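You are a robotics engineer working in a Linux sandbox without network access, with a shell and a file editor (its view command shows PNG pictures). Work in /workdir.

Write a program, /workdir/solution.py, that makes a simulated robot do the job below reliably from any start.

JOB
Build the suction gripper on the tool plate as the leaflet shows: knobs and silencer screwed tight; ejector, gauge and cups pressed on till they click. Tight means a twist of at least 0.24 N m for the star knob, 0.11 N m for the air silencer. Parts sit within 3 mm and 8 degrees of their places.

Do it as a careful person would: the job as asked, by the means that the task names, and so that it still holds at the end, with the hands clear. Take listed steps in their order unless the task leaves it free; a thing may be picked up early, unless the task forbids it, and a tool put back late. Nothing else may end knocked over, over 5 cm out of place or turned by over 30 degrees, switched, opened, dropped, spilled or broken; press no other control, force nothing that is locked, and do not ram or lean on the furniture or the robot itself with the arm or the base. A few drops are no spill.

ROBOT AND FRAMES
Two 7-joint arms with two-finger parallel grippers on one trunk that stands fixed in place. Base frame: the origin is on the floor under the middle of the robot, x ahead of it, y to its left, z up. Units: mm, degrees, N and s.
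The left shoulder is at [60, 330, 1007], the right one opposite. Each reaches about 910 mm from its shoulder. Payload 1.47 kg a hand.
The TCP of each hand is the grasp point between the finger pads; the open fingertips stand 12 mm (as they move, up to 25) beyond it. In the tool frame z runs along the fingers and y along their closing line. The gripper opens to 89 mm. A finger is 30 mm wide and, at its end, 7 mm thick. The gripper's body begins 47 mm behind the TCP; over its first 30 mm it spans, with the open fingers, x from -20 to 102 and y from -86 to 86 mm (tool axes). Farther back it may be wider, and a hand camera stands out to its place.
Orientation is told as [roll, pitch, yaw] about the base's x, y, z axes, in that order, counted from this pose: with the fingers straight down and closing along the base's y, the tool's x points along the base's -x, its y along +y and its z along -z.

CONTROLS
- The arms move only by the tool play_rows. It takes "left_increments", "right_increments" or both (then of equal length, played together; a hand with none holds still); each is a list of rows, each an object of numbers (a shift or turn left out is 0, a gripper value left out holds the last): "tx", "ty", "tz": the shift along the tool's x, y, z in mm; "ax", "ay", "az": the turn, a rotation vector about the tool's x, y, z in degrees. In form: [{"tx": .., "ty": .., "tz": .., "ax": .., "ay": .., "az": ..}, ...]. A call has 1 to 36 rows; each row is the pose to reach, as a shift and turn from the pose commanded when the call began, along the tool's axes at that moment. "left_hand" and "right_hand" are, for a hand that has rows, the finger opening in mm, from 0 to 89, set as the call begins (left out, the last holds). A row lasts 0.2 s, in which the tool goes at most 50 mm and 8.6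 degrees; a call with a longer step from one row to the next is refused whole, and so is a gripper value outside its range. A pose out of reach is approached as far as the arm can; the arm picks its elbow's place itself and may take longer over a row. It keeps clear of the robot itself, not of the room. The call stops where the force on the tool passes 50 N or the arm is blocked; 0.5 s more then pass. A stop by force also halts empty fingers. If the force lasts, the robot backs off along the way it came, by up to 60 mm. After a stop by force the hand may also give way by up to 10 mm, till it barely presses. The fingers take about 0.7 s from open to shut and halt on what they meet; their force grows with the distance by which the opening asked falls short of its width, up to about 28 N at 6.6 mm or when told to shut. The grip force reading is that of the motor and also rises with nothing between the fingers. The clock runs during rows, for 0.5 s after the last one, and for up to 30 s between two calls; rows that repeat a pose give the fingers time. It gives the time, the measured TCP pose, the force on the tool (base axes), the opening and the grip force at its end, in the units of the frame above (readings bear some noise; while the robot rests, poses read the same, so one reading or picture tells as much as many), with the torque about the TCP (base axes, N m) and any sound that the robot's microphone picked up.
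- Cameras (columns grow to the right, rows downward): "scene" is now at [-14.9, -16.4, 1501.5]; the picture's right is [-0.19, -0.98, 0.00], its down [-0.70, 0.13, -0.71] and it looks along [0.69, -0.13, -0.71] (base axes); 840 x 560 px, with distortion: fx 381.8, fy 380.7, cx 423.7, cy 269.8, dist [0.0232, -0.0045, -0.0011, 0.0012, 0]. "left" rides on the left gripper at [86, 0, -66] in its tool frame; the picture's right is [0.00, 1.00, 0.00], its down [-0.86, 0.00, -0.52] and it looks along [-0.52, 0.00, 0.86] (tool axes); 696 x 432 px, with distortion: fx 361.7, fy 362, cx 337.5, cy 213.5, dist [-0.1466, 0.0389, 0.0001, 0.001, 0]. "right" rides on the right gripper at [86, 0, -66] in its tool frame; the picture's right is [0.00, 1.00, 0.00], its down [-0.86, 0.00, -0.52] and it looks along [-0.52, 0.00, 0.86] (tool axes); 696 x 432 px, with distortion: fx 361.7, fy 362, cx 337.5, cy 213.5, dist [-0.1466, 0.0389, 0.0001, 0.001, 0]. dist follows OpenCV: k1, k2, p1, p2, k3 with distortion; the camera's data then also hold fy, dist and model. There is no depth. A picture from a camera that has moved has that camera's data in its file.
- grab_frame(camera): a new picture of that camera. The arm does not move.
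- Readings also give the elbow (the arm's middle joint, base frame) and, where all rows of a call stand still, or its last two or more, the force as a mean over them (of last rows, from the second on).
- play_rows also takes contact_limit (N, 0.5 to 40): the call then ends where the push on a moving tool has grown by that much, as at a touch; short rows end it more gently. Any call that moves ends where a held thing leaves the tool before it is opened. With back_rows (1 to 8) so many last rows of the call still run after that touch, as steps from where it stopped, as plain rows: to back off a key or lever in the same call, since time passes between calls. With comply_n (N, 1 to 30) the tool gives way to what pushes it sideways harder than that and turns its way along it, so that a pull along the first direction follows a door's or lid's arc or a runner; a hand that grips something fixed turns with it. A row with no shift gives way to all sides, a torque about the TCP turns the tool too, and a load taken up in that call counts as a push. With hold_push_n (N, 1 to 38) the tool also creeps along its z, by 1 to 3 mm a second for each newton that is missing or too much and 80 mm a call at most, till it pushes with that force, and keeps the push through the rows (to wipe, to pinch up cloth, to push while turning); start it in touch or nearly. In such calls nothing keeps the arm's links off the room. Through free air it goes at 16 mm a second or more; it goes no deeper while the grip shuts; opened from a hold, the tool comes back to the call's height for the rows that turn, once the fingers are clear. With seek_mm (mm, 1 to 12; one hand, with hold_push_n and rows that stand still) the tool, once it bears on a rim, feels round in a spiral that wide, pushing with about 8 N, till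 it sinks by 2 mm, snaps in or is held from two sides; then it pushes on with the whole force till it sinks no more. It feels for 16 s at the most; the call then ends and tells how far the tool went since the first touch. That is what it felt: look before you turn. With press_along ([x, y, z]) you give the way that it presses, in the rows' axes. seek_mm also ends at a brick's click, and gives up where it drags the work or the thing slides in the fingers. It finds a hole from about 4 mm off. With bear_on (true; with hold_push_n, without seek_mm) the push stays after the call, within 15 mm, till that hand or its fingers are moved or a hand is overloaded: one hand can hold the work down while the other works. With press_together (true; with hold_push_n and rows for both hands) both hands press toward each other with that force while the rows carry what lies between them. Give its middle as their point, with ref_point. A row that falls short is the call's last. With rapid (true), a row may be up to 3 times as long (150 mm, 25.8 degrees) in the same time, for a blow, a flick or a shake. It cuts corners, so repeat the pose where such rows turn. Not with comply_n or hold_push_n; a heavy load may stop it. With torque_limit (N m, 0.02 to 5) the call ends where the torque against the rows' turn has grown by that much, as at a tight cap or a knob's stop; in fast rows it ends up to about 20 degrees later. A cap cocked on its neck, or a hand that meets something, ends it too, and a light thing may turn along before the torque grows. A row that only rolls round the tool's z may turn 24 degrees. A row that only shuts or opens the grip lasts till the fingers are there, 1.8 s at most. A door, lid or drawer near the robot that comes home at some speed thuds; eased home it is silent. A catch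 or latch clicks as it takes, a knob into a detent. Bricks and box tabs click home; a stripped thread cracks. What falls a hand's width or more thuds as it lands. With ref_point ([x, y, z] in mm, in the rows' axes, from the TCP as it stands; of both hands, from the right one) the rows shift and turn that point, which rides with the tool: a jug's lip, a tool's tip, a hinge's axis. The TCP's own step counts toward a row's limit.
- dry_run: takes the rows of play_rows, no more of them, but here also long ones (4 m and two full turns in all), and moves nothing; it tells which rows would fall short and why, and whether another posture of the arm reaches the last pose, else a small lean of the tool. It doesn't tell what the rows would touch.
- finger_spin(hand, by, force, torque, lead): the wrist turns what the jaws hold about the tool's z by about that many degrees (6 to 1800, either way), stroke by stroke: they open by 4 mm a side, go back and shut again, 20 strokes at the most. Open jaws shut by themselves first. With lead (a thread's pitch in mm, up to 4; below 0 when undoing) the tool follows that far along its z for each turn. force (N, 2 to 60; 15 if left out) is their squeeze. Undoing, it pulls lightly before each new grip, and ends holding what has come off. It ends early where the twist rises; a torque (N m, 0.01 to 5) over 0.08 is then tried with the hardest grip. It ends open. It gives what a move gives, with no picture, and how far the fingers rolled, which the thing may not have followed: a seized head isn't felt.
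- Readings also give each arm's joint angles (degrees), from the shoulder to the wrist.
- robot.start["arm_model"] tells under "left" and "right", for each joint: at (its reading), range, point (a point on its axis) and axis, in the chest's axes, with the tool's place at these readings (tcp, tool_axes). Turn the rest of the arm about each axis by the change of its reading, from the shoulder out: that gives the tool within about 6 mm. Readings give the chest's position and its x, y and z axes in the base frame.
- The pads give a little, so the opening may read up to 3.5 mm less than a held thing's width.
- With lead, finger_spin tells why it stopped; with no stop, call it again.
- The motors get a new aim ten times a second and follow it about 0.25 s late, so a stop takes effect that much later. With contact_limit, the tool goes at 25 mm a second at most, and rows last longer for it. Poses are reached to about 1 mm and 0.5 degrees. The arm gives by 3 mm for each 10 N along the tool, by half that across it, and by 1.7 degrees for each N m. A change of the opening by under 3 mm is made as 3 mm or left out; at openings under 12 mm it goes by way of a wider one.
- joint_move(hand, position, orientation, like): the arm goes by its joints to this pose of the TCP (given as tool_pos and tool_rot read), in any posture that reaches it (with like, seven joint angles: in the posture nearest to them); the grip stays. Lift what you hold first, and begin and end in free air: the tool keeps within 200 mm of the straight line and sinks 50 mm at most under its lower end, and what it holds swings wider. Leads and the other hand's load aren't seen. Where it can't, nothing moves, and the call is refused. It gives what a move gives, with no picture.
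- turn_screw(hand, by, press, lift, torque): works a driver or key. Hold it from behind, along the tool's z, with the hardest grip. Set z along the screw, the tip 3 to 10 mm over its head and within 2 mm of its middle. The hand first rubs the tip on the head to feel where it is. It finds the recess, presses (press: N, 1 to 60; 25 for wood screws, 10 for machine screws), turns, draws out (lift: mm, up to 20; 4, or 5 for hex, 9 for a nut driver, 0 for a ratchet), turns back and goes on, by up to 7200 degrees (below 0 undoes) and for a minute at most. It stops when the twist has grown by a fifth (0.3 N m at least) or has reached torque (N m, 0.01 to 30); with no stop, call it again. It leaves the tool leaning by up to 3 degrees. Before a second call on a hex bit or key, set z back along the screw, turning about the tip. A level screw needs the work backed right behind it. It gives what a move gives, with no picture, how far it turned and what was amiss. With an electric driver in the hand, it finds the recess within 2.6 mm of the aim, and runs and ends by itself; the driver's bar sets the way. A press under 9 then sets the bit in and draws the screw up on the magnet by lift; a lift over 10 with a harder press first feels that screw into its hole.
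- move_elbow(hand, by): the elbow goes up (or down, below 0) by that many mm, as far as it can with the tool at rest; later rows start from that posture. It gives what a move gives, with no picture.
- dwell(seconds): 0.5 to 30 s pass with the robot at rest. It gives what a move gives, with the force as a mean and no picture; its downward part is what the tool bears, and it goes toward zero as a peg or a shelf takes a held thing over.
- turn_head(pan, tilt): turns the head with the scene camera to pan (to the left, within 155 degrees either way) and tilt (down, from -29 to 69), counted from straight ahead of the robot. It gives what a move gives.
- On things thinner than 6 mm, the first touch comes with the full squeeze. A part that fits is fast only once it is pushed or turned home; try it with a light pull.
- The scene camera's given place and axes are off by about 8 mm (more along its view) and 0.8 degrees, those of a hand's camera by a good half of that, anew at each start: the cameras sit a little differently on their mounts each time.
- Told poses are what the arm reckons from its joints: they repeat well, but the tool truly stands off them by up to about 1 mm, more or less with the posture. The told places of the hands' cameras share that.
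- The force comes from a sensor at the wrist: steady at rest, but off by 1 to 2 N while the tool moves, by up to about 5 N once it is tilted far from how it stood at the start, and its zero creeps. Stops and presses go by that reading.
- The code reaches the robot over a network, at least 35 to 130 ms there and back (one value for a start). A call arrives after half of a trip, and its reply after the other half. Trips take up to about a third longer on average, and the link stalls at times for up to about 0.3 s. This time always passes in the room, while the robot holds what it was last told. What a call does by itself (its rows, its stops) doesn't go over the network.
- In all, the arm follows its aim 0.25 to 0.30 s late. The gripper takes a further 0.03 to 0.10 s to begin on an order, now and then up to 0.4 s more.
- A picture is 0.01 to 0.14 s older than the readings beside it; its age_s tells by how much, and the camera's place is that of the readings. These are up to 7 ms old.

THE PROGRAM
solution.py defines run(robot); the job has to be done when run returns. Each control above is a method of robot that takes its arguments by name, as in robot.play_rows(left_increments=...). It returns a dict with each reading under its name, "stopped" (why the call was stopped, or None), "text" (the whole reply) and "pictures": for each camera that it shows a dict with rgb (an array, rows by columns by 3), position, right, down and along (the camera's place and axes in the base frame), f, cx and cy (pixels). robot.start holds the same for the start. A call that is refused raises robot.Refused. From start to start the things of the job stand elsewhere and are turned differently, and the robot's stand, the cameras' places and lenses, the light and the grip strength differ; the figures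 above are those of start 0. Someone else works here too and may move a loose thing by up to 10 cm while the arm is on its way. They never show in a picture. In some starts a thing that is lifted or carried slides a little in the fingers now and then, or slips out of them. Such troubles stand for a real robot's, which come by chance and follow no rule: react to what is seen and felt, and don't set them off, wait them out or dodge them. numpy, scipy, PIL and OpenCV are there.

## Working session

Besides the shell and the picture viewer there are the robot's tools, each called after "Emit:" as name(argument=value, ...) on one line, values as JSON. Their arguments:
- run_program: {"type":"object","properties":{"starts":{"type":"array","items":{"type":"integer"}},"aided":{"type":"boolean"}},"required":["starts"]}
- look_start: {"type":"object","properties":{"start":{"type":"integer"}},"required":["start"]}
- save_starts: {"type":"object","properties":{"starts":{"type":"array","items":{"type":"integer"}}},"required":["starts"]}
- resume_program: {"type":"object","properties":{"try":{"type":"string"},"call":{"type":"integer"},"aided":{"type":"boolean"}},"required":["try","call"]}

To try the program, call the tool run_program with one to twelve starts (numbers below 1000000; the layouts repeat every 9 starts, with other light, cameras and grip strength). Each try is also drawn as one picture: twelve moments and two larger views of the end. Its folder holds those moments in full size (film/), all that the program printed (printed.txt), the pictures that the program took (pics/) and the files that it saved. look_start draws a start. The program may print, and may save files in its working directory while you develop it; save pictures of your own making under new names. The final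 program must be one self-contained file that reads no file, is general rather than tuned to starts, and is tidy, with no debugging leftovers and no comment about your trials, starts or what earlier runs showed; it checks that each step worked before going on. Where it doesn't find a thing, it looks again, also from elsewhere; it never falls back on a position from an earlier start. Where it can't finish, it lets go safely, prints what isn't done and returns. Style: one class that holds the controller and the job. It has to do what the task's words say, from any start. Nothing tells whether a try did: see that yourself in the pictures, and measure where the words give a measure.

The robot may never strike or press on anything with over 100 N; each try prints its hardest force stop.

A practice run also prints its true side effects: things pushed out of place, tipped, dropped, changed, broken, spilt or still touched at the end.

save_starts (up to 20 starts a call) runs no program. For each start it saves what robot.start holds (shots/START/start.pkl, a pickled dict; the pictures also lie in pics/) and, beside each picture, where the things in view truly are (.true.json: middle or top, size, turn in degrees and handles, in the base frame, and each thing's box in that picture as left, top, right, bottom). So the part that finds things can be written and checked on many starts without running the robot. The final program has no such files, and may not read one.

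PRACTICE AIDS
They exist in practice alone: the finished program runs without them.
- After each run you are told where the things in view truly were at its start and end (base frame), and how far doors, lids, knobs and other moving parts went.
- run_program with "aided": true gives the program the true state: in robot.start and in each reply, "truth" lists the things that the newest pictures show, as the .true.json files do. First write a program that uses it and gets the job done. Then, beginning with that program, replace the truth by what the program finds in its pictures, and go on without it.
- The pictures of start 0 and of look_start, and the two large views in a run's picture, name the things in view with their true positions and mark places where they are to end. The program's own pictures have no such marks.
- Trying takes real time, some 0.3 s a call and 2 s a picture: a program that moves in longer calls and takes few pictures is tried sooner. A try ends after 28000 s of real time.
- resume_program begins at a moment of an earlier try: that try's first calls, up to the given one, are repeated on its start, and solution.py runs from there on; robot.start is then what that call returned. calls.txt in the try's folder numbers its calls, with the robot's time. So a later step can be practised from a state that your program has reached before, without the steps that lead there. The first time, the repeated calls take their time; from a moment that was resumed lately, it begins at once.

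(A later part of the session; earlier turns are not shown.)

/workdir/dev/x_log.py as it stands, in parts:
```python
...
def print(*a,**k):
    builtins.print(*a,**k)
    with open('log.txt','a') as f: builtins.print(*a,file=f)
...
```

```bash
cd /workdir; cat src/f_carry.py src/g_join.py src/z_run.py
```

```text
    # ---------------------------------------------------------------- taking and bringing

    def fetch(self, name, place):
        """Finds a part of one kind and picks it up, after standing it up or moving it clear if need be."""
        for _ in range(12):
            if not any(thing.name == name for thing in self.loose):
                self.written_off.pop(name, None)
            self.take_stock()
            plans = [(self.plan(thing, place), thing) for thing in self.loose if thing.name == name]
            urgency = 0.06 if name == "arm" else 0.0    # an arm near the plate is hard to get at once the other is on
            plan, thing = max((pair for pair in plans if pair[0]), default=(None, None),
                              key=lambda pair: pair[0].merit - urgency * apart(pair[1].pose, self.plate))
            if plan is None:
                break
            if self.handle(thing, plan, lambda: self.plan(thing, place)):
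                return
        raise Impasse(f"no {name} was found that could be picked up")

    def make_room(self):
        """Moves away the parts that would be hard to get at once the arms are on."""
        self.take_stock()
        for thing in [thing for thing in self.loose if PARTS[thing.name].round and apart(thing.pose, self.plate) < 220]:
            last = max(index for index, (name, _) in enumerate(STEPS) if name == thing.name)
            *things, (_, place) = self.assembly(STEPS[:last + 1])
            later = self.plan_next(thing.name, thing.pose, place, things)
            if thing in self.loose and not (later and later.room >= 3):
                plan = self.plan_shift(thing, place)
                if plan and plan.room > 0:
                    self.handle(thing, plan, lambda: self.plan_shift(thing, place))
                    self.take_stock()

    def handle(self, thing, plan, replan):
        """Has a close look at a part and carries out the plan for it; tells whether it is now held."""
        self.use(plan.hand)
        try:
            self.travel(shifted(plan.tool, 60 * plan.way + 25 * UP), gap=89, land=False)
            self.notice(self.look())
            fresh = replan() if thing in self.loose else None
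            if fresh is None or fresh.hand != self.hand:
                return False
            plan = fresh
            goal = self.plan_clearing(thing, plan) if plan.purpose == "shift" else thing.pose
            held = goal is not None and self.pick_up(thing, plan)
        except OutOfReach:
            held = False
        if not held:
            self.balked.append(plan.tool)
            self.tumbled.add(thing.name)
            return False
        if plan.purpose == "tip":
            tool = chain(inverse(plan.poses[0]), self.here)
            self.go(*[shifted(chain(pose, tool), 3 * UP) for pose in plan.poses], rest=0)
            self.put_down(UP)
            return False
        if plan.purpose == "take":
            self.check_load(self.look())
        if plan.way[2] < 1:
            self.go(shifted(self.here, 60 * plan.way))
        if plan.purpose == "shift":
            self.set_down(goal, UP)
        return plan.purpose == "take"

    def pick_up(self, thing, plan):
        """Approaches a part, looking again on the way, and takes hold of it; tells whether that worked."""
        name, expected = thing.name, thing.pose
        above = shifted(plan.tool, 60 * plan.way)
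        grip = chain(inverse(plan.poses[0]), plan.tool)
        self.travel(above, gap=plan.width + PLAY, sequel=[chain(pose, grip) for pose in plan.poses])
        self.settle(shifted(plan.tool, 45 * plan.way))
        self.notice(self.look())
        middle = middle_of(name, expected)
        shift = middle_of(name, thing.pose) - middle
        if thing in self.loose and np.linalg.norm(shift) < 4 and standing(thing.pose) == standing(expected):
            angle = 0 if PARTS[name].round and plumb(expected) else wrap(yaw_of(thing.pose) - yaw_of(expected))
            plan.poses = [shifted(about(pose, middle, angle), shift) for pose in plan.poses]
            self.go(shifted(about(self.here, middle, angle), shift))
            exact = plan.purpose == "take"
            if self.grasp(name, thing.pose if exact else plan.poses[0], plan.width, plan.way, exact):
                self.forget(thing)
                return True
        self.go(above)
        return False

    def grasp(self, name, pose, width, way, exact):
        """Goes in from 45 mm away and shuts the fingers on a part; backs off if it isn't there."""
        start = self.here
        if not self.feel(-45 * way, limit=6, step=6):
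            self.set_gap(0)
            if (width - SQUASH.get(name, 0) - 3.5 if exact else 0.3 * width) < self.gap() < width + 2.5:
                if exact and name == "cup":
                    pose = upright(pose[0], heading_of(self.here))
                grip = chain(inverse(self.tool()), pose)
                grip = (grip[0] * (1, 0, 1), grip[1]) if exact else grip
                self.load = SimpleNamespace(name=name, grip=grip, gap=self.gap(), home=pose, way=way, bias=None)
                return True
            self.set_gap(width + PLAY)
        self.go(start)
        return False

    def check_load(self, view):
        """Measures how the part lies in the fingers; a large one also shows whether it has slid down."""
        load, part = self.load, PARTS[self.load.name]
        if self.gap() < load.gap - 4:
            raise self.slipped()
        model, pose, blind = MODELS[part.name], chain(view.tool, load.grip), self.blind(view)
        if part.name == "cup":
            model = [(rings((24, 39.5)) * (1, min(1, (self.gap() + 3.6) / 48), 1), "black", "body")]
        swing = 3 if part.name == "knob" else 0 if part.round else 1
        if part.width >= 28:
            fit = max((self.fit(view, model, shifted(pose, -drop * UP), (2, 2, 4, 0, 0, swing), blind, 5)
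                       for drop in (0, 5)), key=lambda fit: fit.closeness)
            sag = (pose[0] - fit.pose[0])[2]
            if load.bias is None:
                load.bias = np.clip(sag, -1.5, 1.5)
            elif fit.support > 0.6 and sag - load.bias > 1.8:
                pose = shifted(pose, (load.bias - sag) * UP)
        fit = self.fit(view, model, pose, (2, 2, 0, 0, 0, swing), blind, 5)
        load.grip = chain(inverse(view.tool), fit.pose if fit.support > 0.6 else pose)
        return fit

    def bring(self, place):
        """Carries the held part to just over its place; returns that place as seen from there."""
        part, grip = PARTS[self.load.name], self.load.grip
        over = (part.rim - part.seat + 4) * UP
        place = self.plan_place(part.name, grip, place)
        tool = chain(place, inverse(grip))
        stroke = [about(tool, place[0], -STROKE)] if part.name in THREADS else []
        self.travel(shifted(tool, over + 14 * UP), sequel=[tool] + stroke)
        view = self.look()
        self.check_load(view)
        place = self.measure(view, place)
        self.settle(shifted(chain(place, inverse(self.load.grip)), over + 4 * (part.width < 28) * UP))
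        return place

    def let_go(self, way=UP):
        """Opens the fingers a little and draws back."""
        self.clue = chain(self.tool(), self.load.grip)[0] if self.load else self.clue
        self.set_gap(min(self.gap() + SQUASH.get(self.load and self.load.name, 0) + PLAY + 1, 89))
        self.load = None
        self.go(shifted(self.here, 50 * way))

    def put_down(self, way, depth=20.0):
        """Lowers the held part till it rests on something, and lets go of it."""
        for reach in (depth, 10) if self.load else ():
            self.feel(-reach * UP, limit=5)
        self.let_go(way)

    def set_down(self, pose, way):
        tool = chain(pose, inverse(self.load.grip))
        self.travel(shifted(tool, 10 * UP + 60 * (way[2] < 1) * way), sequel=[tool])
        self.go(shifted(tool, 10 * UP))
        self.put_down(way)

    # ---------------------------------------------------------------- joining

    def rise(self, place, grips):
        """How high the load stands over its place; grips tells its pose in each hand that holds it."""
        return float(np.mean([chain(self.tool(hand), grip)[0][2] for hand, grip in grips.items()]) - place[0][2])

    def lower(self, place, grips):
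        """Lowers the load till it touches or is a little past its place; returns how high it then stands."""
        shift = -(self.rise(place, grips) + 3) * UP
        self.play({hand: self.line(self.aim[hand], shifted(self.aim[hand], shift), 3) for hand in grips},
                  contact_limit=6)
        return self.rise(place, grips)

    def engage(self, part, place, grips):
        """Lowers the load, trying again a little aside where it lands on a rim.

        It has found its way when it sinks past the rim, or is guided to the same point from two sides.
        """
        starts, landings, depth = dict(self.aim), [], part.rim - part.entry
        for offset in SEARCH:
            if landings:
                rise = max(5 + self.tool()[0][2] - starts[self.hand][0][2], 0)
                poses = {hand: shifted(starts[hand], offset + rise * UP) for hand in grips}
                self.play({hand: [at_height(self.aim[hand], pose[0][2]), pose, pose] for hand, pose in poses.items()})
            sunk = part.rim - part.seat - self.lower(place, grips)
            guided = depth < 6 and any(apart(self.tool(), old) < 0.8 for old in landings)
            if guided or sunk > min(2, 0.45 * depth):
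                return
            landings.append(self.tool())
        raise Trouble(f"the {part.name} did not find its way in")

    def slide_home(self, part, place, grips):
        """Lowers a loose-fitting load all the way, wiggling it under a light push wherever it catches."""
        rise = self.rise(place, grips)
        for attempt in range(1, 7):
            if rise < 1.8:
                return
            starts, moves = dict(self.aim), []
            for phase in np.linspace(0, 6 * np.pi, 31):
                radius, rock = 0.5 + phase * (0.04 + 0.01 * attempt), 0.4 * (attempt - 1)
                swing = 0 if part.round else 0.5 + 0.25 * attempt
                rotation = turn([rock * np.sin(2 * phase / 3), rock * np.sin(phase / 3), swing * np.sin(phase / 3)])
                shift = radius * np.cos(phase), radius * np.sin(phase), -5
                moves.append((place[0] - rotation @ place[0] + shift, rotation))
            self.play({hand: [chain(move, start) for move in moves] + [shifted(start, -5 * UP)] * 2
                       for hand, start in starts.items()})
            before, rise = rise, self.rise(place, grips)
            if before - rise < 1.5:
                self.play({hand: [start] * 2 for hand, start in starts.items()})
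                if rise < 8:    # it is home, having slid down in the fingers
                    return
            else:
                rise = self.lower(place, grips)
        raise Trouble(f"the {part.name} did not slide home")

    def push(self, force, zero):
        """One step toward pushing straight down with a force, and with none sideways."""
        error = self.force() - zero - force * UP
        self.go(shifted(self.here, np.clip(error * (0.15, 0.15, 0.7), -4, 4)), rest=2)
        return self.force()[2] - zero[2]

    def press_home(self, part, place, grips, zero):
        """Presses harder and harder till the load clicks; with no click it has to be home and bear a light pull."""
        force = 5.0
        for _ in range(20):
            if self.clicked or force > 30 or self.rise(place, grips) < -6:
                break
            force = self.push(force + 5, zero)
        for _ in range(10):
            if np.linalg.norm(self.force() - zero) < 2.5:
                break
            self.push(0, zero)
        if not (self.rise(place, grips) < 8 if self.clicked else self.rise(place, grips) < 2 and self.feel(10 * UP)):
            raise Trouble(f"the {part.name} did not click home")

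    def screw_home(self, part, place):
        """Turns the held part on its stud, stroke by stroke, till it is tight."""
        thread, tilt = THREADS[part.name], self.tilts_for(self.hand, part.name, place)[0]
        place = at_height(chain(self.tool(), self.load.grip), place[0][2])
        axis, start = place[0], self.grip_pose(part.name, place, self.first_heading(place), tilt)

        def arc(pose, first, last, rows=10):
            return [about(pose, axis, angle) for angle in np.linspace(first, last, rows + 1)[1:]]

        self.go(shifted(self.here, -3 * UP))
        self.play({self.hand: arc(self.here, 0, -STROKE)}, torque_limit=2 * thread.snug)
        self.load, self.clue, slow, firm = None, axis, 0, 0
        for _ in range(thread.strokes + 15):
            self.strokes += 1
            angle = wrap(heading_of(self.here) - heading_of(start))
            back = self.line(self.here, about(start, axis, angle)) + arc(start, angle, 0)
            self.play({self.hand: [self.here] * 2 + back}, part.width + 10)
            zero = self.twist(axis)
            self.set_gap(0)
            if self.gap() < part.width - 4:
                raise Trouble(f"the {part.name} is no longer on its stud")
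            if not slow:
                rows = 30 if self.strokes >= thread.strokes - 1 else 10
                if self.play({self.hand: arc(start, 0, -STROKE, rows)}, torque_limit=thread.snug):
                    slow, firm = 2, 0
                continue
            slow -= 1
            for angle in np.arange(thread.step, STROKE, thread.step):
                self.go(about(start, axis, -angle))
                firm += self.twist(axis) - zero >= thread.firm
                if firm >= 4:
                    if self.strokes < 0.7 * thread.strokes:
                        raise Trouble(f"the {part.name} jammed before it was home")
                    return
        raise Trouble(f"the {part.name} did not come tight")

    def regain(self, part, place):
        """Takes hold of a part that was last known at its place; returns that place, or None if it isn't there."""
        if self.clue is None or np.linalg.norm((self.clue - place[0])[:2]) > 40 or not self.missing()[part.name]:
            return None
        self.use("left" if self.tilts_for("left", part.name, place) and place[0][1] > self.plate[0][1] - 60
                 else "right")
        tilt = self.tilts_for(self.hand, part.name, place)[0]
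        grip = chain(inverse(self.grip_pose(part.name, place, 0 if part.round else yaw_of(place), tilt)), place)
        place = self.plan_place(part.name, grip, place)
        pose = shifted(place, (part.entry - part.seat) * UP)
        self.travel(shifted(chain(pose, inverse(grip)), 45 * UP), gap=part.width + PLAY + 4)
        if not self.grasp(part.name, pose, part.width, UP, True):
            return None
        self.load.home = None
        return place

    def put_on(self, name, spot):
        """Fetches a part and fixes it at a spot on the plate."""
        part, self.sounds = PARTS[name], []
        place = self.regain(part, chain(self.plate, spot))
        zero = self.force()
        if place is None:
            self.fetch(name, chain(self.plate, spot))
            place = self.bring(chain(self.plate, spot))
            zero, self.sounds, self.strokes = self.force(), [], 0
            self.engage(part, place, {self.hand: self.load.grip})
        if name in THREADS:
            self.screw_home(part, place)
            if self.sounds and not self.clicked:    # the twist has sprung the ejector from its frame
                self.press_home(part, place, {self.hand: chain(inverse(self.tool()), place)}, zero)
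        elif part.entry > part.seat:
            self.press_home(part, place, {self.hand: self.load.grip}, zero)
        else:
            self.slide_home(part, place, {self.hand: self.load.grip})
        self.fitted.append((name, spot))
        self.let_go()

    def pass_over(self, start, goal):
        """Takes the arm by its rods with both hands, lifts it and sets it on a set of pins."""
        grips = {}
        try:
            for hand, side in SIDE.items():
                self.hand = hand
                arm = chain(self.plate, start)
                rod = max((chain(arm, upright([x, 0, 30])) for x in (-ROD_X, ROD_X)), key=lambda rod: side * rod[0][1])
                rotation = lean(-25 * side, 30)
                offset = -turn(-25 * side * UP) @ [4, 0, 0] - rotation @ [-15, 0, fingertip(8)]
                self.travel((rod[0] + offset + 55 * UP, rotation), gap=30)
                self.settle((self.measure(self.look(), rod)[0] + offset, rotation))
                grips[hand] = chain(inverse(self.tool()), arm)
            self.play({hand: [self.aim[hand]] * 2 for hand in SIDE}, 0)
            for pose in (at_height(start, 47), at_height(goal, 47), at_height(goal, STUD_TOP + 6)):
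                ends = {hand: chain(chain(self.plates[hand], pose), inverse(grips[hand])) for hand in SIDE}
                if min(self.gap(hand) for hand in SIDE) < 4 or self.play(
                        {hand: self.line(self.aim[hand], end, 12) + [end] * 2 for hand, end in ends.items()}):
                    raise Trouble("the arm was not held by both hands")
            self.engage(PARTS["arm"], chain(self.plate, goal), grips)
            self.fitted[-1] = ("arm", goal)
            self.slide_home(PARTS["arm"], chain(self.plate, goal), grips)
        finally:
            self.play({hand: [self.aim[hand]] * 2 for hand in SIDE}, 30)
            self.play({hand: self.line(self.aim[hand], shifted(self.aim[hand], 90 * UP)) for hand in SIDE})
            self.use("left")

    def put_arm(self, spot):
        """One hand puts an arm on the near pins; both hands take it on to the far ones, or seat it if it hangs."""
        if len(self.fitted) == self.done:
            self.make_room()
            self.put_on("arm", STEPS[2][1])
        for _ in range(3):
            pose = self.locate_arm()
            if pose is spot:
                return
            self.pass_over(pose, spot)
        raise Trouble("the arm is not seated")

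    # ---------------------------------------------------------------- the job

    def prepare(self):
        for self.hand in SIDE:
            self.swing_to_rest()
        for hand in ("right", "left"):
            self.use(hand)
            self.find_plate()
            for lookout in NEAR_LOOKOUTS:
                self.survey(lookout)

    def recover(self):
        """Gets the hand free after a step has gone wrong; a part that it still holds goes back where it was."""
        if self.load and self.load.home:
            try:
                self.set_down(self.load.home, self.load.way)
            except Trouble as trouble:
                print(f"Trouble: {trouble}.")
                self.put_down(UP, self.here[0][2] - self.bench)
        else:
            self.let_go()

    def do_step(self, name, spot):
        for attempt in range(6):
            try:
                if attempt:
                    self.recover()
                if len(self.fitted) == self.done or name == "arm":
                    self.put_arm(spot) if name == "arm" else self.put_on(name, spot)
                return
            except Trouble as trouble:
                print(f"Trouble: {trouble}.")
                self.tumbled.add(name)
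        raise Impasse(f"the {name} could not be put on")

    def build(self):
        for name, spot in STEPS[self.done:]:
            self.do_step(name, spot)
            self.done += 1

    def work(self):
        """Does the job, or as much of it as can be done, and leaves both hands clear."""
        try:
            self.prepare()
            self.build()
            print("The suction gripper is built.")
        except (Impasse, Trouble) as trouble:
            left = Counter(name for name, _ in STEPS[self.done:])
            print(f"Stopped: {trouble}. Not put on:", ", ".join(f"{count} x {name}" for name, count in left.items()))
        try:
            if self.done < len(STEPS):
                self.recover()
            self.park()
        except Trouble as trouble:
            print(f"The hand is not back at rest: {trouble}.")


def run(robot):
    GripperBuilder(robot).work()
```

```bash
cd /workdir; cat dev/x_log.py dev/full.py dev/mk.sh dev/odd.sh dev/res.sh; sed -n 285,325p runs/029_start11/log.txt | cut -c1-260
```

```text
import pickle,os,time,traceback,builtins,copy,sys
def print(*a,**k):
    builtins.print(*a,**k)
    with open('log.txt','a') as f: builtins.print(*a,file=f)
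np.set_printoptions(precision=1,suppress=True,linewidth=200)
class Thing(SimpleNamespace):
    def __init__(s,name=None,pose=None): s.name=name; s.pose=pose
    __eq__=object.__eq__; __hash__=object.__hash__
class Proxy:
    def __init__(s,r): s.r=r; s.n=0; s.start=r.start; s.Refused=r.Refused; s.last={}; s.hist=[]
    def __getattr__(s,k):
        f=getattr(s.r,k)
        def g(**kw):
            s.n+=1; r=f(**kw)
            if k!='dry_run': s.last=r
            if k!='grab_frame': s.hist.append((s.n,k,kw,{a:b for a,b in r.items() if a not in('pictures','truth')}))
            return r
        return g
def fp(p): return '(%.1f %.1f %.1f y%.0f t%.0f)'%(*p[0],yaw_of(p),tilt_of(p))
class X(GripperBuilder):
    shots=[]; VERB=1; CP={}
    def __init__(self,robot,resume=None):
        if resume: robot.start.setdefault('arm_model',{})
        super().__init__(Proxy(robot)); self.t0=time.time()
        if resume:
            d=pickle.load(open('/workdir/runs/'+resume[0]+'/cp.pkl','rb'))[resume[1]]; d=pickle.loads(d); self.robot.n=d.pop('n'); self.__dict__.update(d); self.t0=time.time()
            self.loose=[Thing(*t) for t in self.loose]
            self.fitted=[next((s for s in STEPS if s[0]==n and np.allclose(s[1][0],p[0])),(n,p)) for n,p in self.fitted]
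    def log(self,*a):
        line=' '.join(str(x) for x in ('%4d %5.0f'%(self.robot.n,self.state['t']),)+a)
        with open('log.txt','a') as f: f.write(line+'\n')
    def cp(self,tag):
        d={k:v for k,v in self.__dict__.items() if k not in('robot',)}; d['n']=self.robot.n; d['loose']=self.stock()
        d['state']={k:v for k,v in self.state.items() if k!='pictures'}
        self.CP[self.robot.n]=pickle.dumps(d); self.log('== cp',tag,'real %.0f cpu %.0f'%(time.time()-self.t0,time.process_time()))
    def truth(self,name=None):
        T=self.robot.last.get('truth') or []
        if isinstance(T,dict): T=T.get('things',T)
        return [t for t in T if name is None or name in t['name']]
    def look(self):
        v=super().look(); shot=self.robot.last['pictures'][self.hand]
        rec={k:x for k,x in shot.items() if k!='rgb'}
        rec.update(jpg=cv2.imencode('.jpg',shot['rgb'][:,:,::-1],[1,95,cv2.IMWRITE_JPEG_SAMPLING_FACTOR,cv2.IMWRITE_JPEG_SAMPLING_FACTOR_444])[1],cam=self.hand,tool=v.tool,gap=v.gap,mount=dict(self.mount),n=self.robot.n,plates=dict(self.plates),load=copy.deepcopy(self.load),fitted=list(self.fitted),loose=self.stock(),tumbled=set(self.tumbled),truth=self.truth(),by=sys._getframe(1).f_code.co_name)
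        v.idx=len(self.shots); self.shots.append(rec); return v
    def save(self):
        pickle.dump(self.shots,open('shots.pkl','wb')); pickle.dump(self.CP,open('cp.pkl','wb')); pickle.dump(self.robot.hist,open('hist.pkl','wb'))
    def play(self,paths,gap=None,**o):
        try: r=super().play(paths,gap,**o)
        finally:
            extra=[x[:160] for x in self.state['text'].split('\n') if not x.startswith(('t:','left_','right_','chest','head','left joints','right joints')) and 'as much as was asked' not in x and 'torque grew' not in x and x.strip() and 'truth' not in x[:8] and 'stops so far' not in x]
            if extra: self.log('   !',extra,self.tool()[0],'by',sys._getframe(2).f_code.co_name,sys._getframe(3).f_code.co_name)
        return r
    def easiest_route(self,goal,gap,sequel):
        t=time.process_time(); self.nst=0; n=self.robot.n; r=super().easiest_route(goal,gap,sequel)
        self.pred=([None]+list(self.postures(r[1]+self.through(r[1][-1],[g for g in sequel[:1] if g is goal]))))[-1] if r[1] else None
        if self.nst>1 or r[0]>2 or self.robot.n>n+1: self.log('   route: tried',self.nst,'dry',self.robot.n-n,'strain %.1f'%r[0],'%.1fs'%(time.process_time()-t),np.round(self.state[self.hand+'_joint angles']).astype(int),'->',None if self.pred is None else self.pred.round().astype(int),'L'*bool(self.load))
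        return r
    def strain(self,*a): self.nst+=1; return super().strain(*a)
    def travel(self,*a,**k):
        super().travel(*a,**k); q=np.array(self.state[self.hand+'_joint angles'])
        if self.pred is not None and np.abs(q-self.pred).max()>30: self.log('   MISPREDICTED',self.pred.round().astype(int),q.round().astype(int))
    def swing_to_rest(self):
        a=np.round(self.state[self.hand+'_joint angles']).astype(int); p=self.here[0]
        try: return super().swing_to_rest()
        finally: self.log('   SWING',self.hand,a,np.round(self.state[self.hand+'_joint angles']).astype(int),p,self.tool()[0],self.state['stopped'],'by',sys._getframe(3).f_code.co_name)
    def feel(self,shift,limit=4.0,step=3.0):
        a=self.here; r=super().feel(shift,limit,step)
        if r: self.log('     felt after %.1f of %.1f'%(np.linalg.norm(self.tool()[0]-a[0]),np.linalg.norm(shift)),'F',self.force())
        return r
    def lower(self,place,grips):
        r=super().lower(place,grips)
        self.log('     lower',*[chain(self.tool(h),g)[0]-place[0] for h,g in grips.items()],'F',self.force(),'gap',self.gap()); return r
    def slide_home(self,part,place,grips):
        n=self.robot.n
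        try: return super().slide_home(part,place,grips)
        finally:
            if self.robot.n>n: self.log('     SLID calls',self.robot.n-n,'rise %.1f'%self.rise(place,grips))
    def calibrate(self,s):
        r=super().calibrate(s); self.log('cal',self.hand,len(s),'%.2f'%r,fp(self.plate)); return r
    def notice(self,view):
        old={id(t):(t,t.pose) for t in self.loose}; t0=time.process_time(); r=super().notice(view); new={id(t):t for t in self.loose}
        f=lambda s,t,p:'%s%s%s%s'%(s,t.name,middle_of(t.name,p).round().astype(int)[:2+int(p[0][2]>780)],'' if standing(p) else 't%.0f'%tilt_of(p))
        ch=[f('+',t,t.pose) for k,t in new.items() if k not in old]+[f('-',t,p) for k,(t,p) in old.items() if k not in new]
        dt=time.process_time()-t0
        if ch or dt>3: self.log('  notice #%d %.1fs'%(view.idx,dt),*ch,'missing',dict(self.missing()) if self.done or len(self.plates)>1 else '')
        return r
    def pick_up(self,thing,plan):
        self.log('  pick' if plan.purpose=='take' else '  '+plan.purpose.upper(),thing.name,fp(thing.pose),plan.hand,'hd %.0f tilt %.0f room %.1f'%(wrap(heading_of(plan.tool)),np.degrees(np.arctan2(plan.tool[1][2,0],-plan.tool[1][2,2])),plan.room),'slant'*int(plan.way[2]<.99),'#%d'%(len(self.shots)-1))
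        r=super().pick_up(thing,plan)
        if not r: self.log('  PICK FAILED',self.state['stopped'],self.gap())
        return r
    def grasp(self,*a):
        r=super().grasp(*a)
        if not r or not a[-1]: self.log('   grasp',r,'gap',self.gap())
        return r
    def set_down(self,pose,way):
        self.log('   set down',fp(pose)); return super().set_down(pose,way)
    def check_load(self,view):
        L=self.load; g=chain(view.tool,L.grip); r=super().check_load(view); q=chain(view.tool,L.grip)
        T=[t for t in self.truth(L.name) if np.linalg.norm(np.array(t['centre'][:2])-q[0][:2])<25]
        tr=''.join(' true %s tilt %s'%(np.array(t['centre'])-q[0]-UP*(37.5 if L.name=='arm' else PARTS[L.name].height/2),t['tilt']) for t in T)
        self.log('   load #%d'%view.idx,q[0]-g[0],'bias %.1f sup %.2f/%d gap %.1f'%(L.bias or 0,r.support,r.seen,self.gap()),tr); return r
    def measure(self,view,place):
        r=super().measure(view,place); self.log('   measure #%d'%view.idx,r[0]-place[0],'%.1f'%wrap(yaw_of(r)-yaw_of(place)),'FAILED'*(r is place),'hd %.0f'%wrap(heading_of(view.tool))); return r
    def locate_arm(self):
        r=super().locate_arm(); self.log('   arm at',fp(r),'#%d'%(len(self.shots)-1),self.lf); return r
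    def fit(self,view,model,guess,*a,**k):
        r=super().fit(view,model,guess,*a,**k)
        if sys._getframe(2).f_code.co_name=='locate_arm' or sys._getframe(1).f_code.co_name=='locate_arm':
            if getattr(self,'lfi',None)!=view.idx or r.closeness>self.lfc: self.lfi=view.idx; self.lfc=r.closeness; self.lf=fp(chain(inverse(self.plate),r.pose))+' %.2f'%r.support
        return r
    def press_home(self,part,place,grips,zero):
        self.fs=[]; self.pg=(place,grips)
        try: return super().press_home(part,place,grips,zero)
        finally: self.log('   press',' '.join(self.fs),'rise %.1f'%self.rise(place,grips))
    def push(self,force,zero):
        r=super().push(force,zero)
        if force: self.fs.append('%.0f/%.1f'%(r,self.rise(*self.pg)))
        return r
    def twist(self,p):
        r=super().twist(p); self.tw.append('%.2f'%r); return r
    def screw_home(self,part,place):
        self.tw=[]
        try: return super().screw_home(part,place)
        finally: self.log('   screw',self.strokes,' '.join(self.tw[-10:]))
    def regain(self,part,place):
        n=self.robot.n; r=super().regain(part,place)
        if self.robot.n>n: self.log('   REGAIN',r is not None)
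        return r
    def do_step(self,name,spot):
        self.cp(self.done); self.log('STEP',self.done,name,spot[0]); return super().do_step(name,spot)
def run(robot):
    j=X(robot)
    try:
        j.work(); j.log('END real %.0f cpu %.0f'%(time.time()-j.t0,time.process_time()))
    except Exception: print(traceback.format_exc())
    finally: j.save()
cd /workdir; cat src/[a-z]_*.py > /tmp/s.py; python3 dev/lint.py /tmp/s.py
if [ "$1" = clean ]; then cp /tmp/s.py solution.py; else cat src/[a-y]_*.py dev/x_log.py dev/$1.py > solution.py; fi
# unusual lines in the logs of a run
for d in /workdir/runs/$1_start*; do echo "--- $d"; grep -vE "== cp|STEP| measure #[0-9]+ \[[^F]*$| load #| cal |heard: snap|  pick | lower | press | screw |arm at \(-?70.0 0.0 0.0|SLID calls [24] " $d/log.txt | awk '$2>60 || $1!~/^[0-9]/ || /SWING|!/' | cut -c1-${2:-210}; done
# usage: res.sh RUN call  -> builds a solution that resumes there
cd /workdir
cat > dev/resume.py <<F
def run(robot):
    j=X(robot,('$1',$2)); j.prepare=lambda:None
    try:
        j.work(); j.log('END real %.0f'%(time.time()-j.t0))
    except Exception: print(traceback.format_exc())
    finally: j.save()
F
sed -i 's/; j.prepare=lambda:None/; X.prepare=lambda s:None/' dev/resume.py
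sh dev/mk.sh resume; grep -E "^ *$2 .*== cp" runs/$1/log.txt
```

View /workdir/runs/029_start11/film.png

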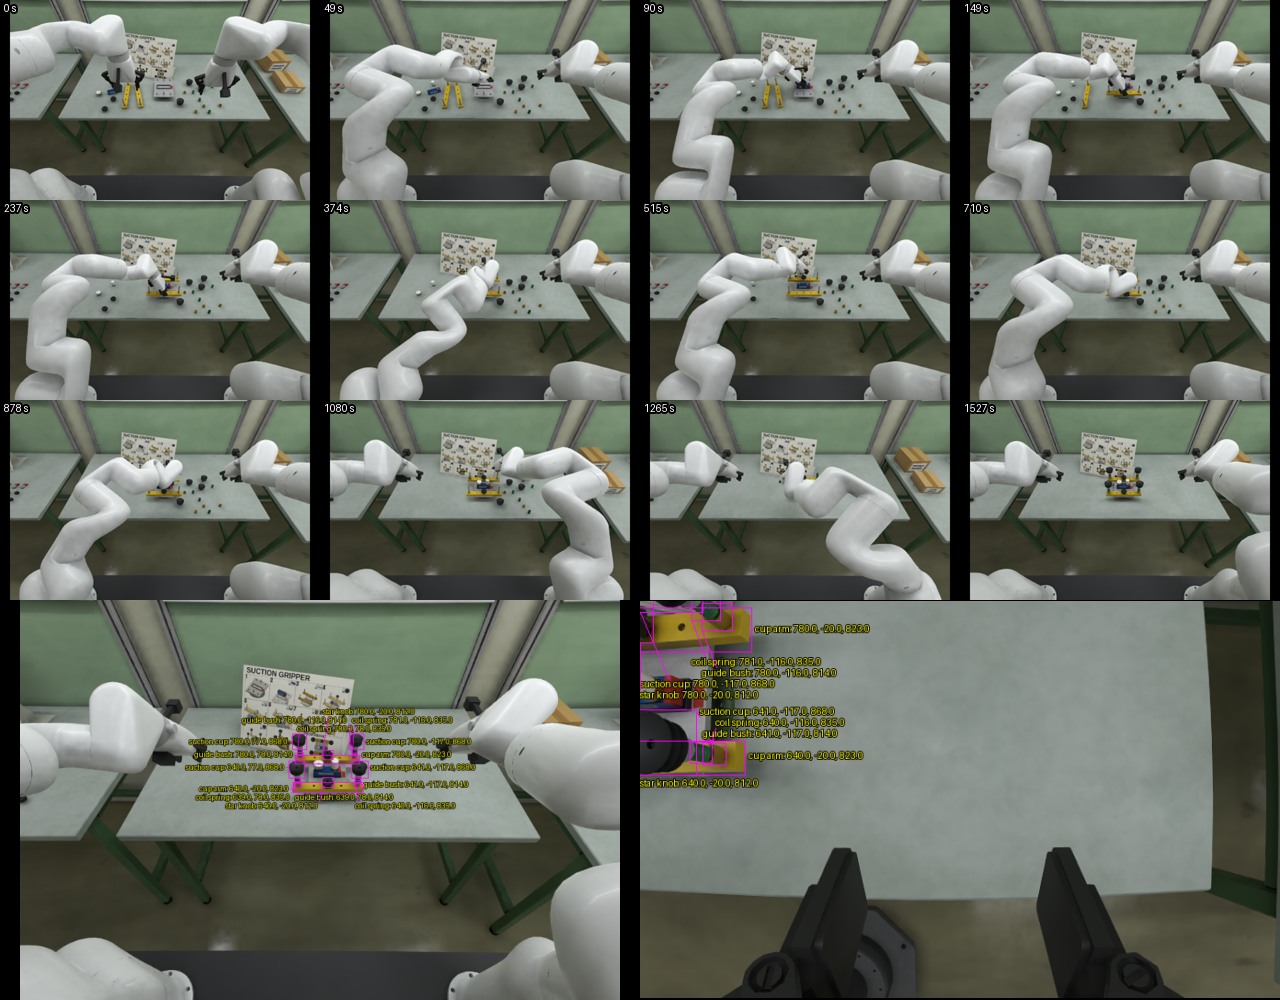

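```bash
cd /workdir; awk '$1>=275 && $1<=325' runs/029_start11/log.txt | cut -c1-300; python3 - <<'E'
import pickle,numpy as np
h=pickle.load(open('/workdir/runs/029_start11/hist.pkl','rb'))
for n,k,kw,r in h:
    if 283<=n<=312:
        rows=kw.get('left_increments',[])
        print(n,k,len(rows),{a:b for a,b in kw.items() if 'incr' not in a}, r.get('left_joint angles'), r.get('left_tool_pos'), r.get('left_tool_rot'), r.get('left_elbow'), r['text'][:300] if k=='dry_run' else '')
E
```

```text
 279   512    screw 28 -0.03 0.06 0.07 0.17 0.42 0.51 0.30 0.71 0.18 0.43
 281   514 == cp 4 real 414 cpu 13
 281   514 STEP 4 knob [-70.   0.  16.]
 284   519   pick knob (626.6 321.4 740.3 y-119 t0) left hd -3 tilt 35 room 49.0  #37
 295   531    load #39 [-0.1  0.2  0. ] bias -0.1 sup 0.88/121 gap 34.4  true [-0.4 -1.8 -0.3] tilt 0
 297   537    MISPREDICTED [ 88  59 -64  99  46  30  21] [  33   68   33   39  115  -64 -108]
 298   537    load #40 [ 0.2 -0.   0. ] bias -0.1 sup 0.91/121 gap 34.4  true [ 0.4 -1.  -0.5] tilt 0
 298   537    measure #40 [-0.6  0.2  0. ] 0.2  hd 8
 303   543      lower [-0.   0.5  7.4] F [0.3 0.9 0.6] gap 34.4
 305   547    ! ['left hand out of reach, approached as far as the arm can: row 9 (row 9: joint 7 at its end (1 is at the shoulder); short by 0.0 mm and 5.0 degrees)'] [638.  -15.6 840.4] by screw_home put_on
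 305   547    screw 0 
 305   547    set down (626.5 321.6 740.3 y-119 t0)
 306   547    route: tried 25 dry 1 strain inf 3.2s [  -5   80   88   65   98  -58 -176] -> None L
 307   552    ! ['stopped in row 5 (left hand): the force on the tool passed its limit at 50 N (the readings are from after the stop); the commanded pose is now the measured one'] [635.8 -12.2 842.1] by travel travel
 308   553      felt after 0.0 of 101.8 F [-1.5  1.2 -1.1]
 309   554      felt after 0.0 of 10.0 F [ 0.7 -0.3 -0.6]
 312   557    route: tried 25 dry 1 strain 8.7 3.0s [  -6   79   96   67   93  -64 -172] -> [  27   77   76   34   76  -80 -110] 
 316   569    SWING left [  -3   68  100   74   84  -78 -136] [ -2 -14   0 137   3  26  -5] [ 600.   -12.2 1000.3] [ 559.9  350.  1009.9] None by travel
 320   576    REGAIN True
283 play_rows 16 {'left_hand': 89.0} [8.9, 15.5, -1.0, 132.1, 47.8, -3.7, -43.2] [623.2, 320.5, 857.0] [0.1, 35.0, 177.4] [187.9, 311.1, 1275.0] 
285 dry_run 4 {} None None None None every row is in reach
286 play_rows 6 {'left_hand': 44.0} [-5.4, 19.8, 14.9, 131.2, 52.4, -9.0, -50.4] [622.5, 320.8, 832.5] [0.1, 35.0, 176.9] [208.2, 330.8, 1264.8] 
287 play_rows 2 {} [-12.0, 23.1, 22.0, 131.0, 51.3, -12.6, -51.2] [622.1, 320.9, 817.0] [0.1, 35.0, 176.9] [220.1, 344.1, 1256.9] 
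288 play_rows 2 {} [-11.8, 23.1, 21.7, 130.8, 51.3, -12.5, -51.2] [623.4, 321.0, 817.4] [0.1, 35.0, 176.9] [220.1, 344.1, 1256.9] 
289 play_rows 2 {} [-12.0, 23.1, 21.7, 130.8, 51.2, -12.4, -51.2] [623.2, 322.0, 817.2] [0.1, 35.0, 176.9] [220.1, 344.1, 1256.9] 
290 play_rows 2 {} [-11.9, 23.1, 21.7, 130.8, 51.2, -12.4, -51.2] [623.2, 322.1, 817.3] [0.1, 35.0, 176.9] [220.1, 344.1, 1256.9] 
292 play_rows 2 {} [-12.0, 23.1, 21.7, 130.8, 51.2, -12.4, -51.2] [623.2, 322.1, 817.3] [0.1, 35.0, 176.9] [220.1, 344.1, 1256.9] 
293 play_rows 8 {'contact_limit': 6} [-20.9, 32.9, 30.8, 130.4, 43.6, -21.3, -49.0] [622.7, 321.7, 772.7] [0.1, 35.0, 176.8] [254.0, 374.9, 1228.2] 
294 play_rows 2 {'left_hand': 0.0} [-20.9, 32.9, 30.8, 130.4, 43.5, -21.3, -49.0] [622.4, 321.8, 772.4] [0.1, 35.0, 176.8] [254.0, 374.9, 1228.2] 
296 dry_run 22 {} None None None None every row is in reach
297 play_rows 23 {} [33.0, 67.5, 33.0, 39.3, 115.4, -64.4, -107.9] [636.5, -20.7, 861.6] [0.1, 35.0, -172.4] [286.2, 149.0, 1078.9] 
299 play_rows 2 {} [32.9, 67.8, 32.3, 41.3, 114.9, -63.1, -105.4] [635.9, -20.5, 847.1] [0.2, 35.0, -171.9] [287.0, 150.0, 1075.9] 
300 play_rows 2 {} [32.4, 66.8, 32.1, 43.4, 114.9, -62.2, -105.0] [636.1, -19.6, 847.1] [0.2, 35.0, -172.4] [287.0, 152.9, 1080.9] 
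301 play_rows 2 {} [32.4, 66.8, 32.1, 43.4, 114.9, -62.2, -104.9] [635.9, -19.8, 847.1] [0.2, 35.0, -172.4] [287.0, 152.9, 1080.9] 
302 play_rows 2 {} [32.9, 68.1, 32.4, 40.7, 114.9, -63.3, -105.8] [636.8, -19.8, 848.4] [0.2, 35.0, -171.9] [287.0, 149.9, 1075.0] 
303 play_rows 6 {'contact_limit': 6} [32.6, 67.6, 32.0, 43.0, 114.5, -62.1, -104.2] [636.3, -19.2, 840.8] [0.2, 34.9, -171.9] [287.9, 151.9, 1077.2] 
304 play_rows 2 {} [32.5, 67.5, 32.0, 43.4, 114.5, -62.0, -103.9] [636.2, -19.2, 840.8] [0.3, 35.0, -171.8] [288.1, 152.0, 1077.8] 
305 play_rows 10 {'torque_limit': 0.4} [-5.1, 79.5, 87.6, 65.1, 97.8, -57.7, -175.6] [638.0, -15.6, 840.4] [-0.3, 34.7, 123.6] [352.1, 303.9, 1058.0] 
306 dry_run 20 {} None None None None every row is in reach
307 play_rows 22 {} [-8.1, 83.6, 94.2, 71.0, 89.0, -60.4, -169.5] [635.8, -12.2, 842.1] [0.7, 36.0, 126.2] [355.0, 319.1, 1043.1] 
308 play_rows 34 {'contact_limit': 5} [-8.2, 83.5, 94.0, 71.0, 89.2, -60.2, -169.4] [635.8, -12.2, 842.1] [0.7, 36.1, 126.2] [354.9, 319.1, 1044.0] 
309 play_rows 4 {'contact_limit': 5} [-8.2, 83.3, 93.8, 71.1, 89.4, -60.0, -169.4] [635.8, -12.2, 842.1] [0.7, 36.1, 126.1] [355.2, 320.1, 1044.0] 
310 play_rows 2 {'left_hand': 44.4} [-8.6, 83.3, 93.8, 71.8, 89.3, -60.0, -169.1] [634.6, -11.2, 842.0] [0.7, 36.1, 126.2] [354.9, 321.1, 1044.9] 
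311 play_rows 3 {} [-6.5, 79.2, 96.2, 66.8, 93.3, -64.0, -171.9] [634.5, -11.3, 891.9] [0.7, 36.1, 126.2] [351.1, 311.1, 1067.0] 
312 dry_run 11 {} None None None None every row is in reach
```

```bash
cd /workdir; ls pics | head -50; ls dev; ls shots | head -30; ls runs | head -30; sh dev/odd.sh 029 200 | tail -42; df -h /workdir | tail -1
```

```text
all_scene.png
leaf0.png
m.png
m1.png
ba.py
ba1.py
ba2.py
base.py
cal.pkl
col.py
e1.py
e2.py
e3.py
e4.py
full.py
geo.py
kin.py
lint.py
m2.py
mk.sh
mont.py
odd.sh
off.py
res.sh
resume.py
seq.py
sub.py
t1.py
t10.py
t11.py
t12.py
t13.py
t14.py
t15.py
t16.py
t17.py
t18.py
t19.py
t2.py
t20.py
t21.py
t22.py
t23.py
t24.py
t25.py
t26.py
t27.py
t28.py
t29.py
t3.py
t30.py
t31.py
t32.py
t33.py
t34.py
t35.py
t36.py
t37.py
t38.py
t4.py
t5.py
t6.py
t7.py
t8.py
t9.py
v.py
x1.py
x2.py
x3.py
x4.py
x5.py
x6.py
x7.py
x8.py
x9.py
x_common.py
x_log.py
0
1
2
3
4
5
6
7
8
002_start0
003_start1
004_start0
005_start0
005_start5
005_start7
005_start8
006_start0
007_start0
008_start0
009_start0
010_start0
011_start0
012_start0
013_start0
014_start0
015_start0
016_start0
017_start0
018_start0
019_start0
020_start0
021_start0
022_start1
022_start2
022_start3
022_start4
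023_start5
023_start6
023_start7
   1     4    SWING left [  40  -12  -13  119   -3   73 -152] [ -2 -14  -1 137   2  26  -5] [ 437.   152.2 1029.1] [ 560.1  350.2 1009.5] None by run
   2     7    SWING right [  78  -37  -42  116  -24   93 -140] [ -1 -14  -2 137   2  26  -4] [ 398.2 -235.7 1105.6] [ 560.5 -350.5 1009.8] None by run
 281   529    route: tried 4 dry 1 strain 0.9 0.1s [  8  12   1 135  65  -4 -60] -> [ -4  15  -2 141 -27 -12  20] 
 539  1062    route: tried 25 dry 1 strain 1.9 1.2s [ 41   3 -27 158  23 -22 -10] -> [ -5   9   6 159 -10 -28   1] 
 724  1338    measure #84 [0. 0. 0.] 0.0 FAILED hd 30
The suction gripper is built.
 857  1513 END real 1271 cpu 25
--- /workdir/runs/029_start17
   1     4    SWING left [  52  -10  -23  116   -4   72 -149] [ -1 -14  -2 137   2  26  -4] [ 444.1  130.4 1028.3] [ 560.3  350.2 1010. ] None by run
   2     7    SWING right [ 106  -35  -85  100  -35   84 -154] [ -2 -14   0 137   3  26  -5] [ 557.  -327.9 1030. ] [ 560.3 -349.9 1009.5] None by run
  85   114   SHIFT cup (744.4 -144.4 739.9 y0 t0) right hd 30 tilt 30 room 13.8  #21
  95   126    grasp True gap 37.2
  95   126    set down (540.1 -450.3 739.9 y-30 t0)
  99   134      felt after 9.9 of 20.0 F [0.1 0.1 0.4]
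 100   136      felt after 1.5 of 10.0 F [-0.5  0.3  0.7]
 103   138    route: tried 8 dry 1 strain 0.2 0.2s [-71  16  47 145 -35  -4   8] -> [ -3 -17 -13 156 -15   8  11] 
 106   144   notice #23 0.2s +cup[ 540 -451] missing {}
 196   276    route: tried 8 dry 1 strain 1.6 0.2s [ 42  24 -64 140 -60 -29  61] -> [  6  16 -17 147 -16 -23  15] 
 322   553    route: tried 3 dry 1 strain 2.0 0.3s [-24  26  40 151  32 -33 -33] -> [ 80  48 -52 101  21  23  37] L
 748  1292    measure #88 [0. 0. 0.] 0.0 FAILED hd 30
 804  1361    route: tried 7 dry 1 strain 1.8 0.1s [-79  11  69 153  24 -19 -29] -> [-52  12  39 154   8 -23 -15] 
The suction gripper is built.
 872  1451 END real 1256 cpu 27
--- /workdir/runs/029_start9
   1     4    SWING left [  40  -11  -13  116   -2   74 -151] [  0 -14  -2 137   2  26  -4] [ 441.4  141.4 1038.2] [ 560.5  349.6 1009.9] None by run
   2     7    SWING right [  75  -42  -40  117  -25   97 -140] [ -3 -14   0 137   4  26  -5] [ 383.7 -259.3 1115.8] [ 560.7 -350.6 1009.9] None by run
  86   111   SHIFT spring (611.4 -102.4 740.8 y0 t0) right hd 60 tilt 30 room 9.9 slant #21
  96   123    grasp True gap 16.4
  97   124    set down (541.5 -470.2 740.8 y-60 t0)
 101   132      felt after 10.1 of 20.0 F [-0.2  0.1 -0.1]
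 102   133      felt after 0.9 of 10.0 F [ 0.2  0.1 -0.2]
 108   139   notice #23 0.2s +spring[ 542 -472] missing {}
 180   231    ! ['stopped in row 11 (left hand): the held thing left the tool; the commanded pose is now the measured one'] [697.1 114.1 895.9] by travel travel
Trouble: a part slipped out of the fingers.
 185   236   notice #35 0.8s +arm[734 183] missing {}
 213   269    route: tried 5 dry 1 strain 1.5 0.3s [-29  11  62 127 -28  16  21] -> [-29  11  39 148  58 -26 -38] 
 216   276    route: tried 25 dry 1 strain 2.1 1.0s [-28  11  38 148  58 -26 -38] -> [-12  13  18 151  39 -28 -21] 
 227   292    route: tried 2 dry 1 strain 1.0 0.2s [-17  28  22 149  32 -39 -17] -> [ 60  72 -57  59  33  38  37] L
 612  1036    route: tried 21 dry 1 strain 1.9 0.9s [-32 -11  37 148  58   2 -51] -> [-29  12  27 154   5 -26 -11] 
 832  1342    measure #92 [0. 0. 0.] 0.0 FAILED hd 30
The suction gripper is built.
 964  1498 END real 1354 cpu 30
/dev/vda        252G  3.7G   78G   5% /
```

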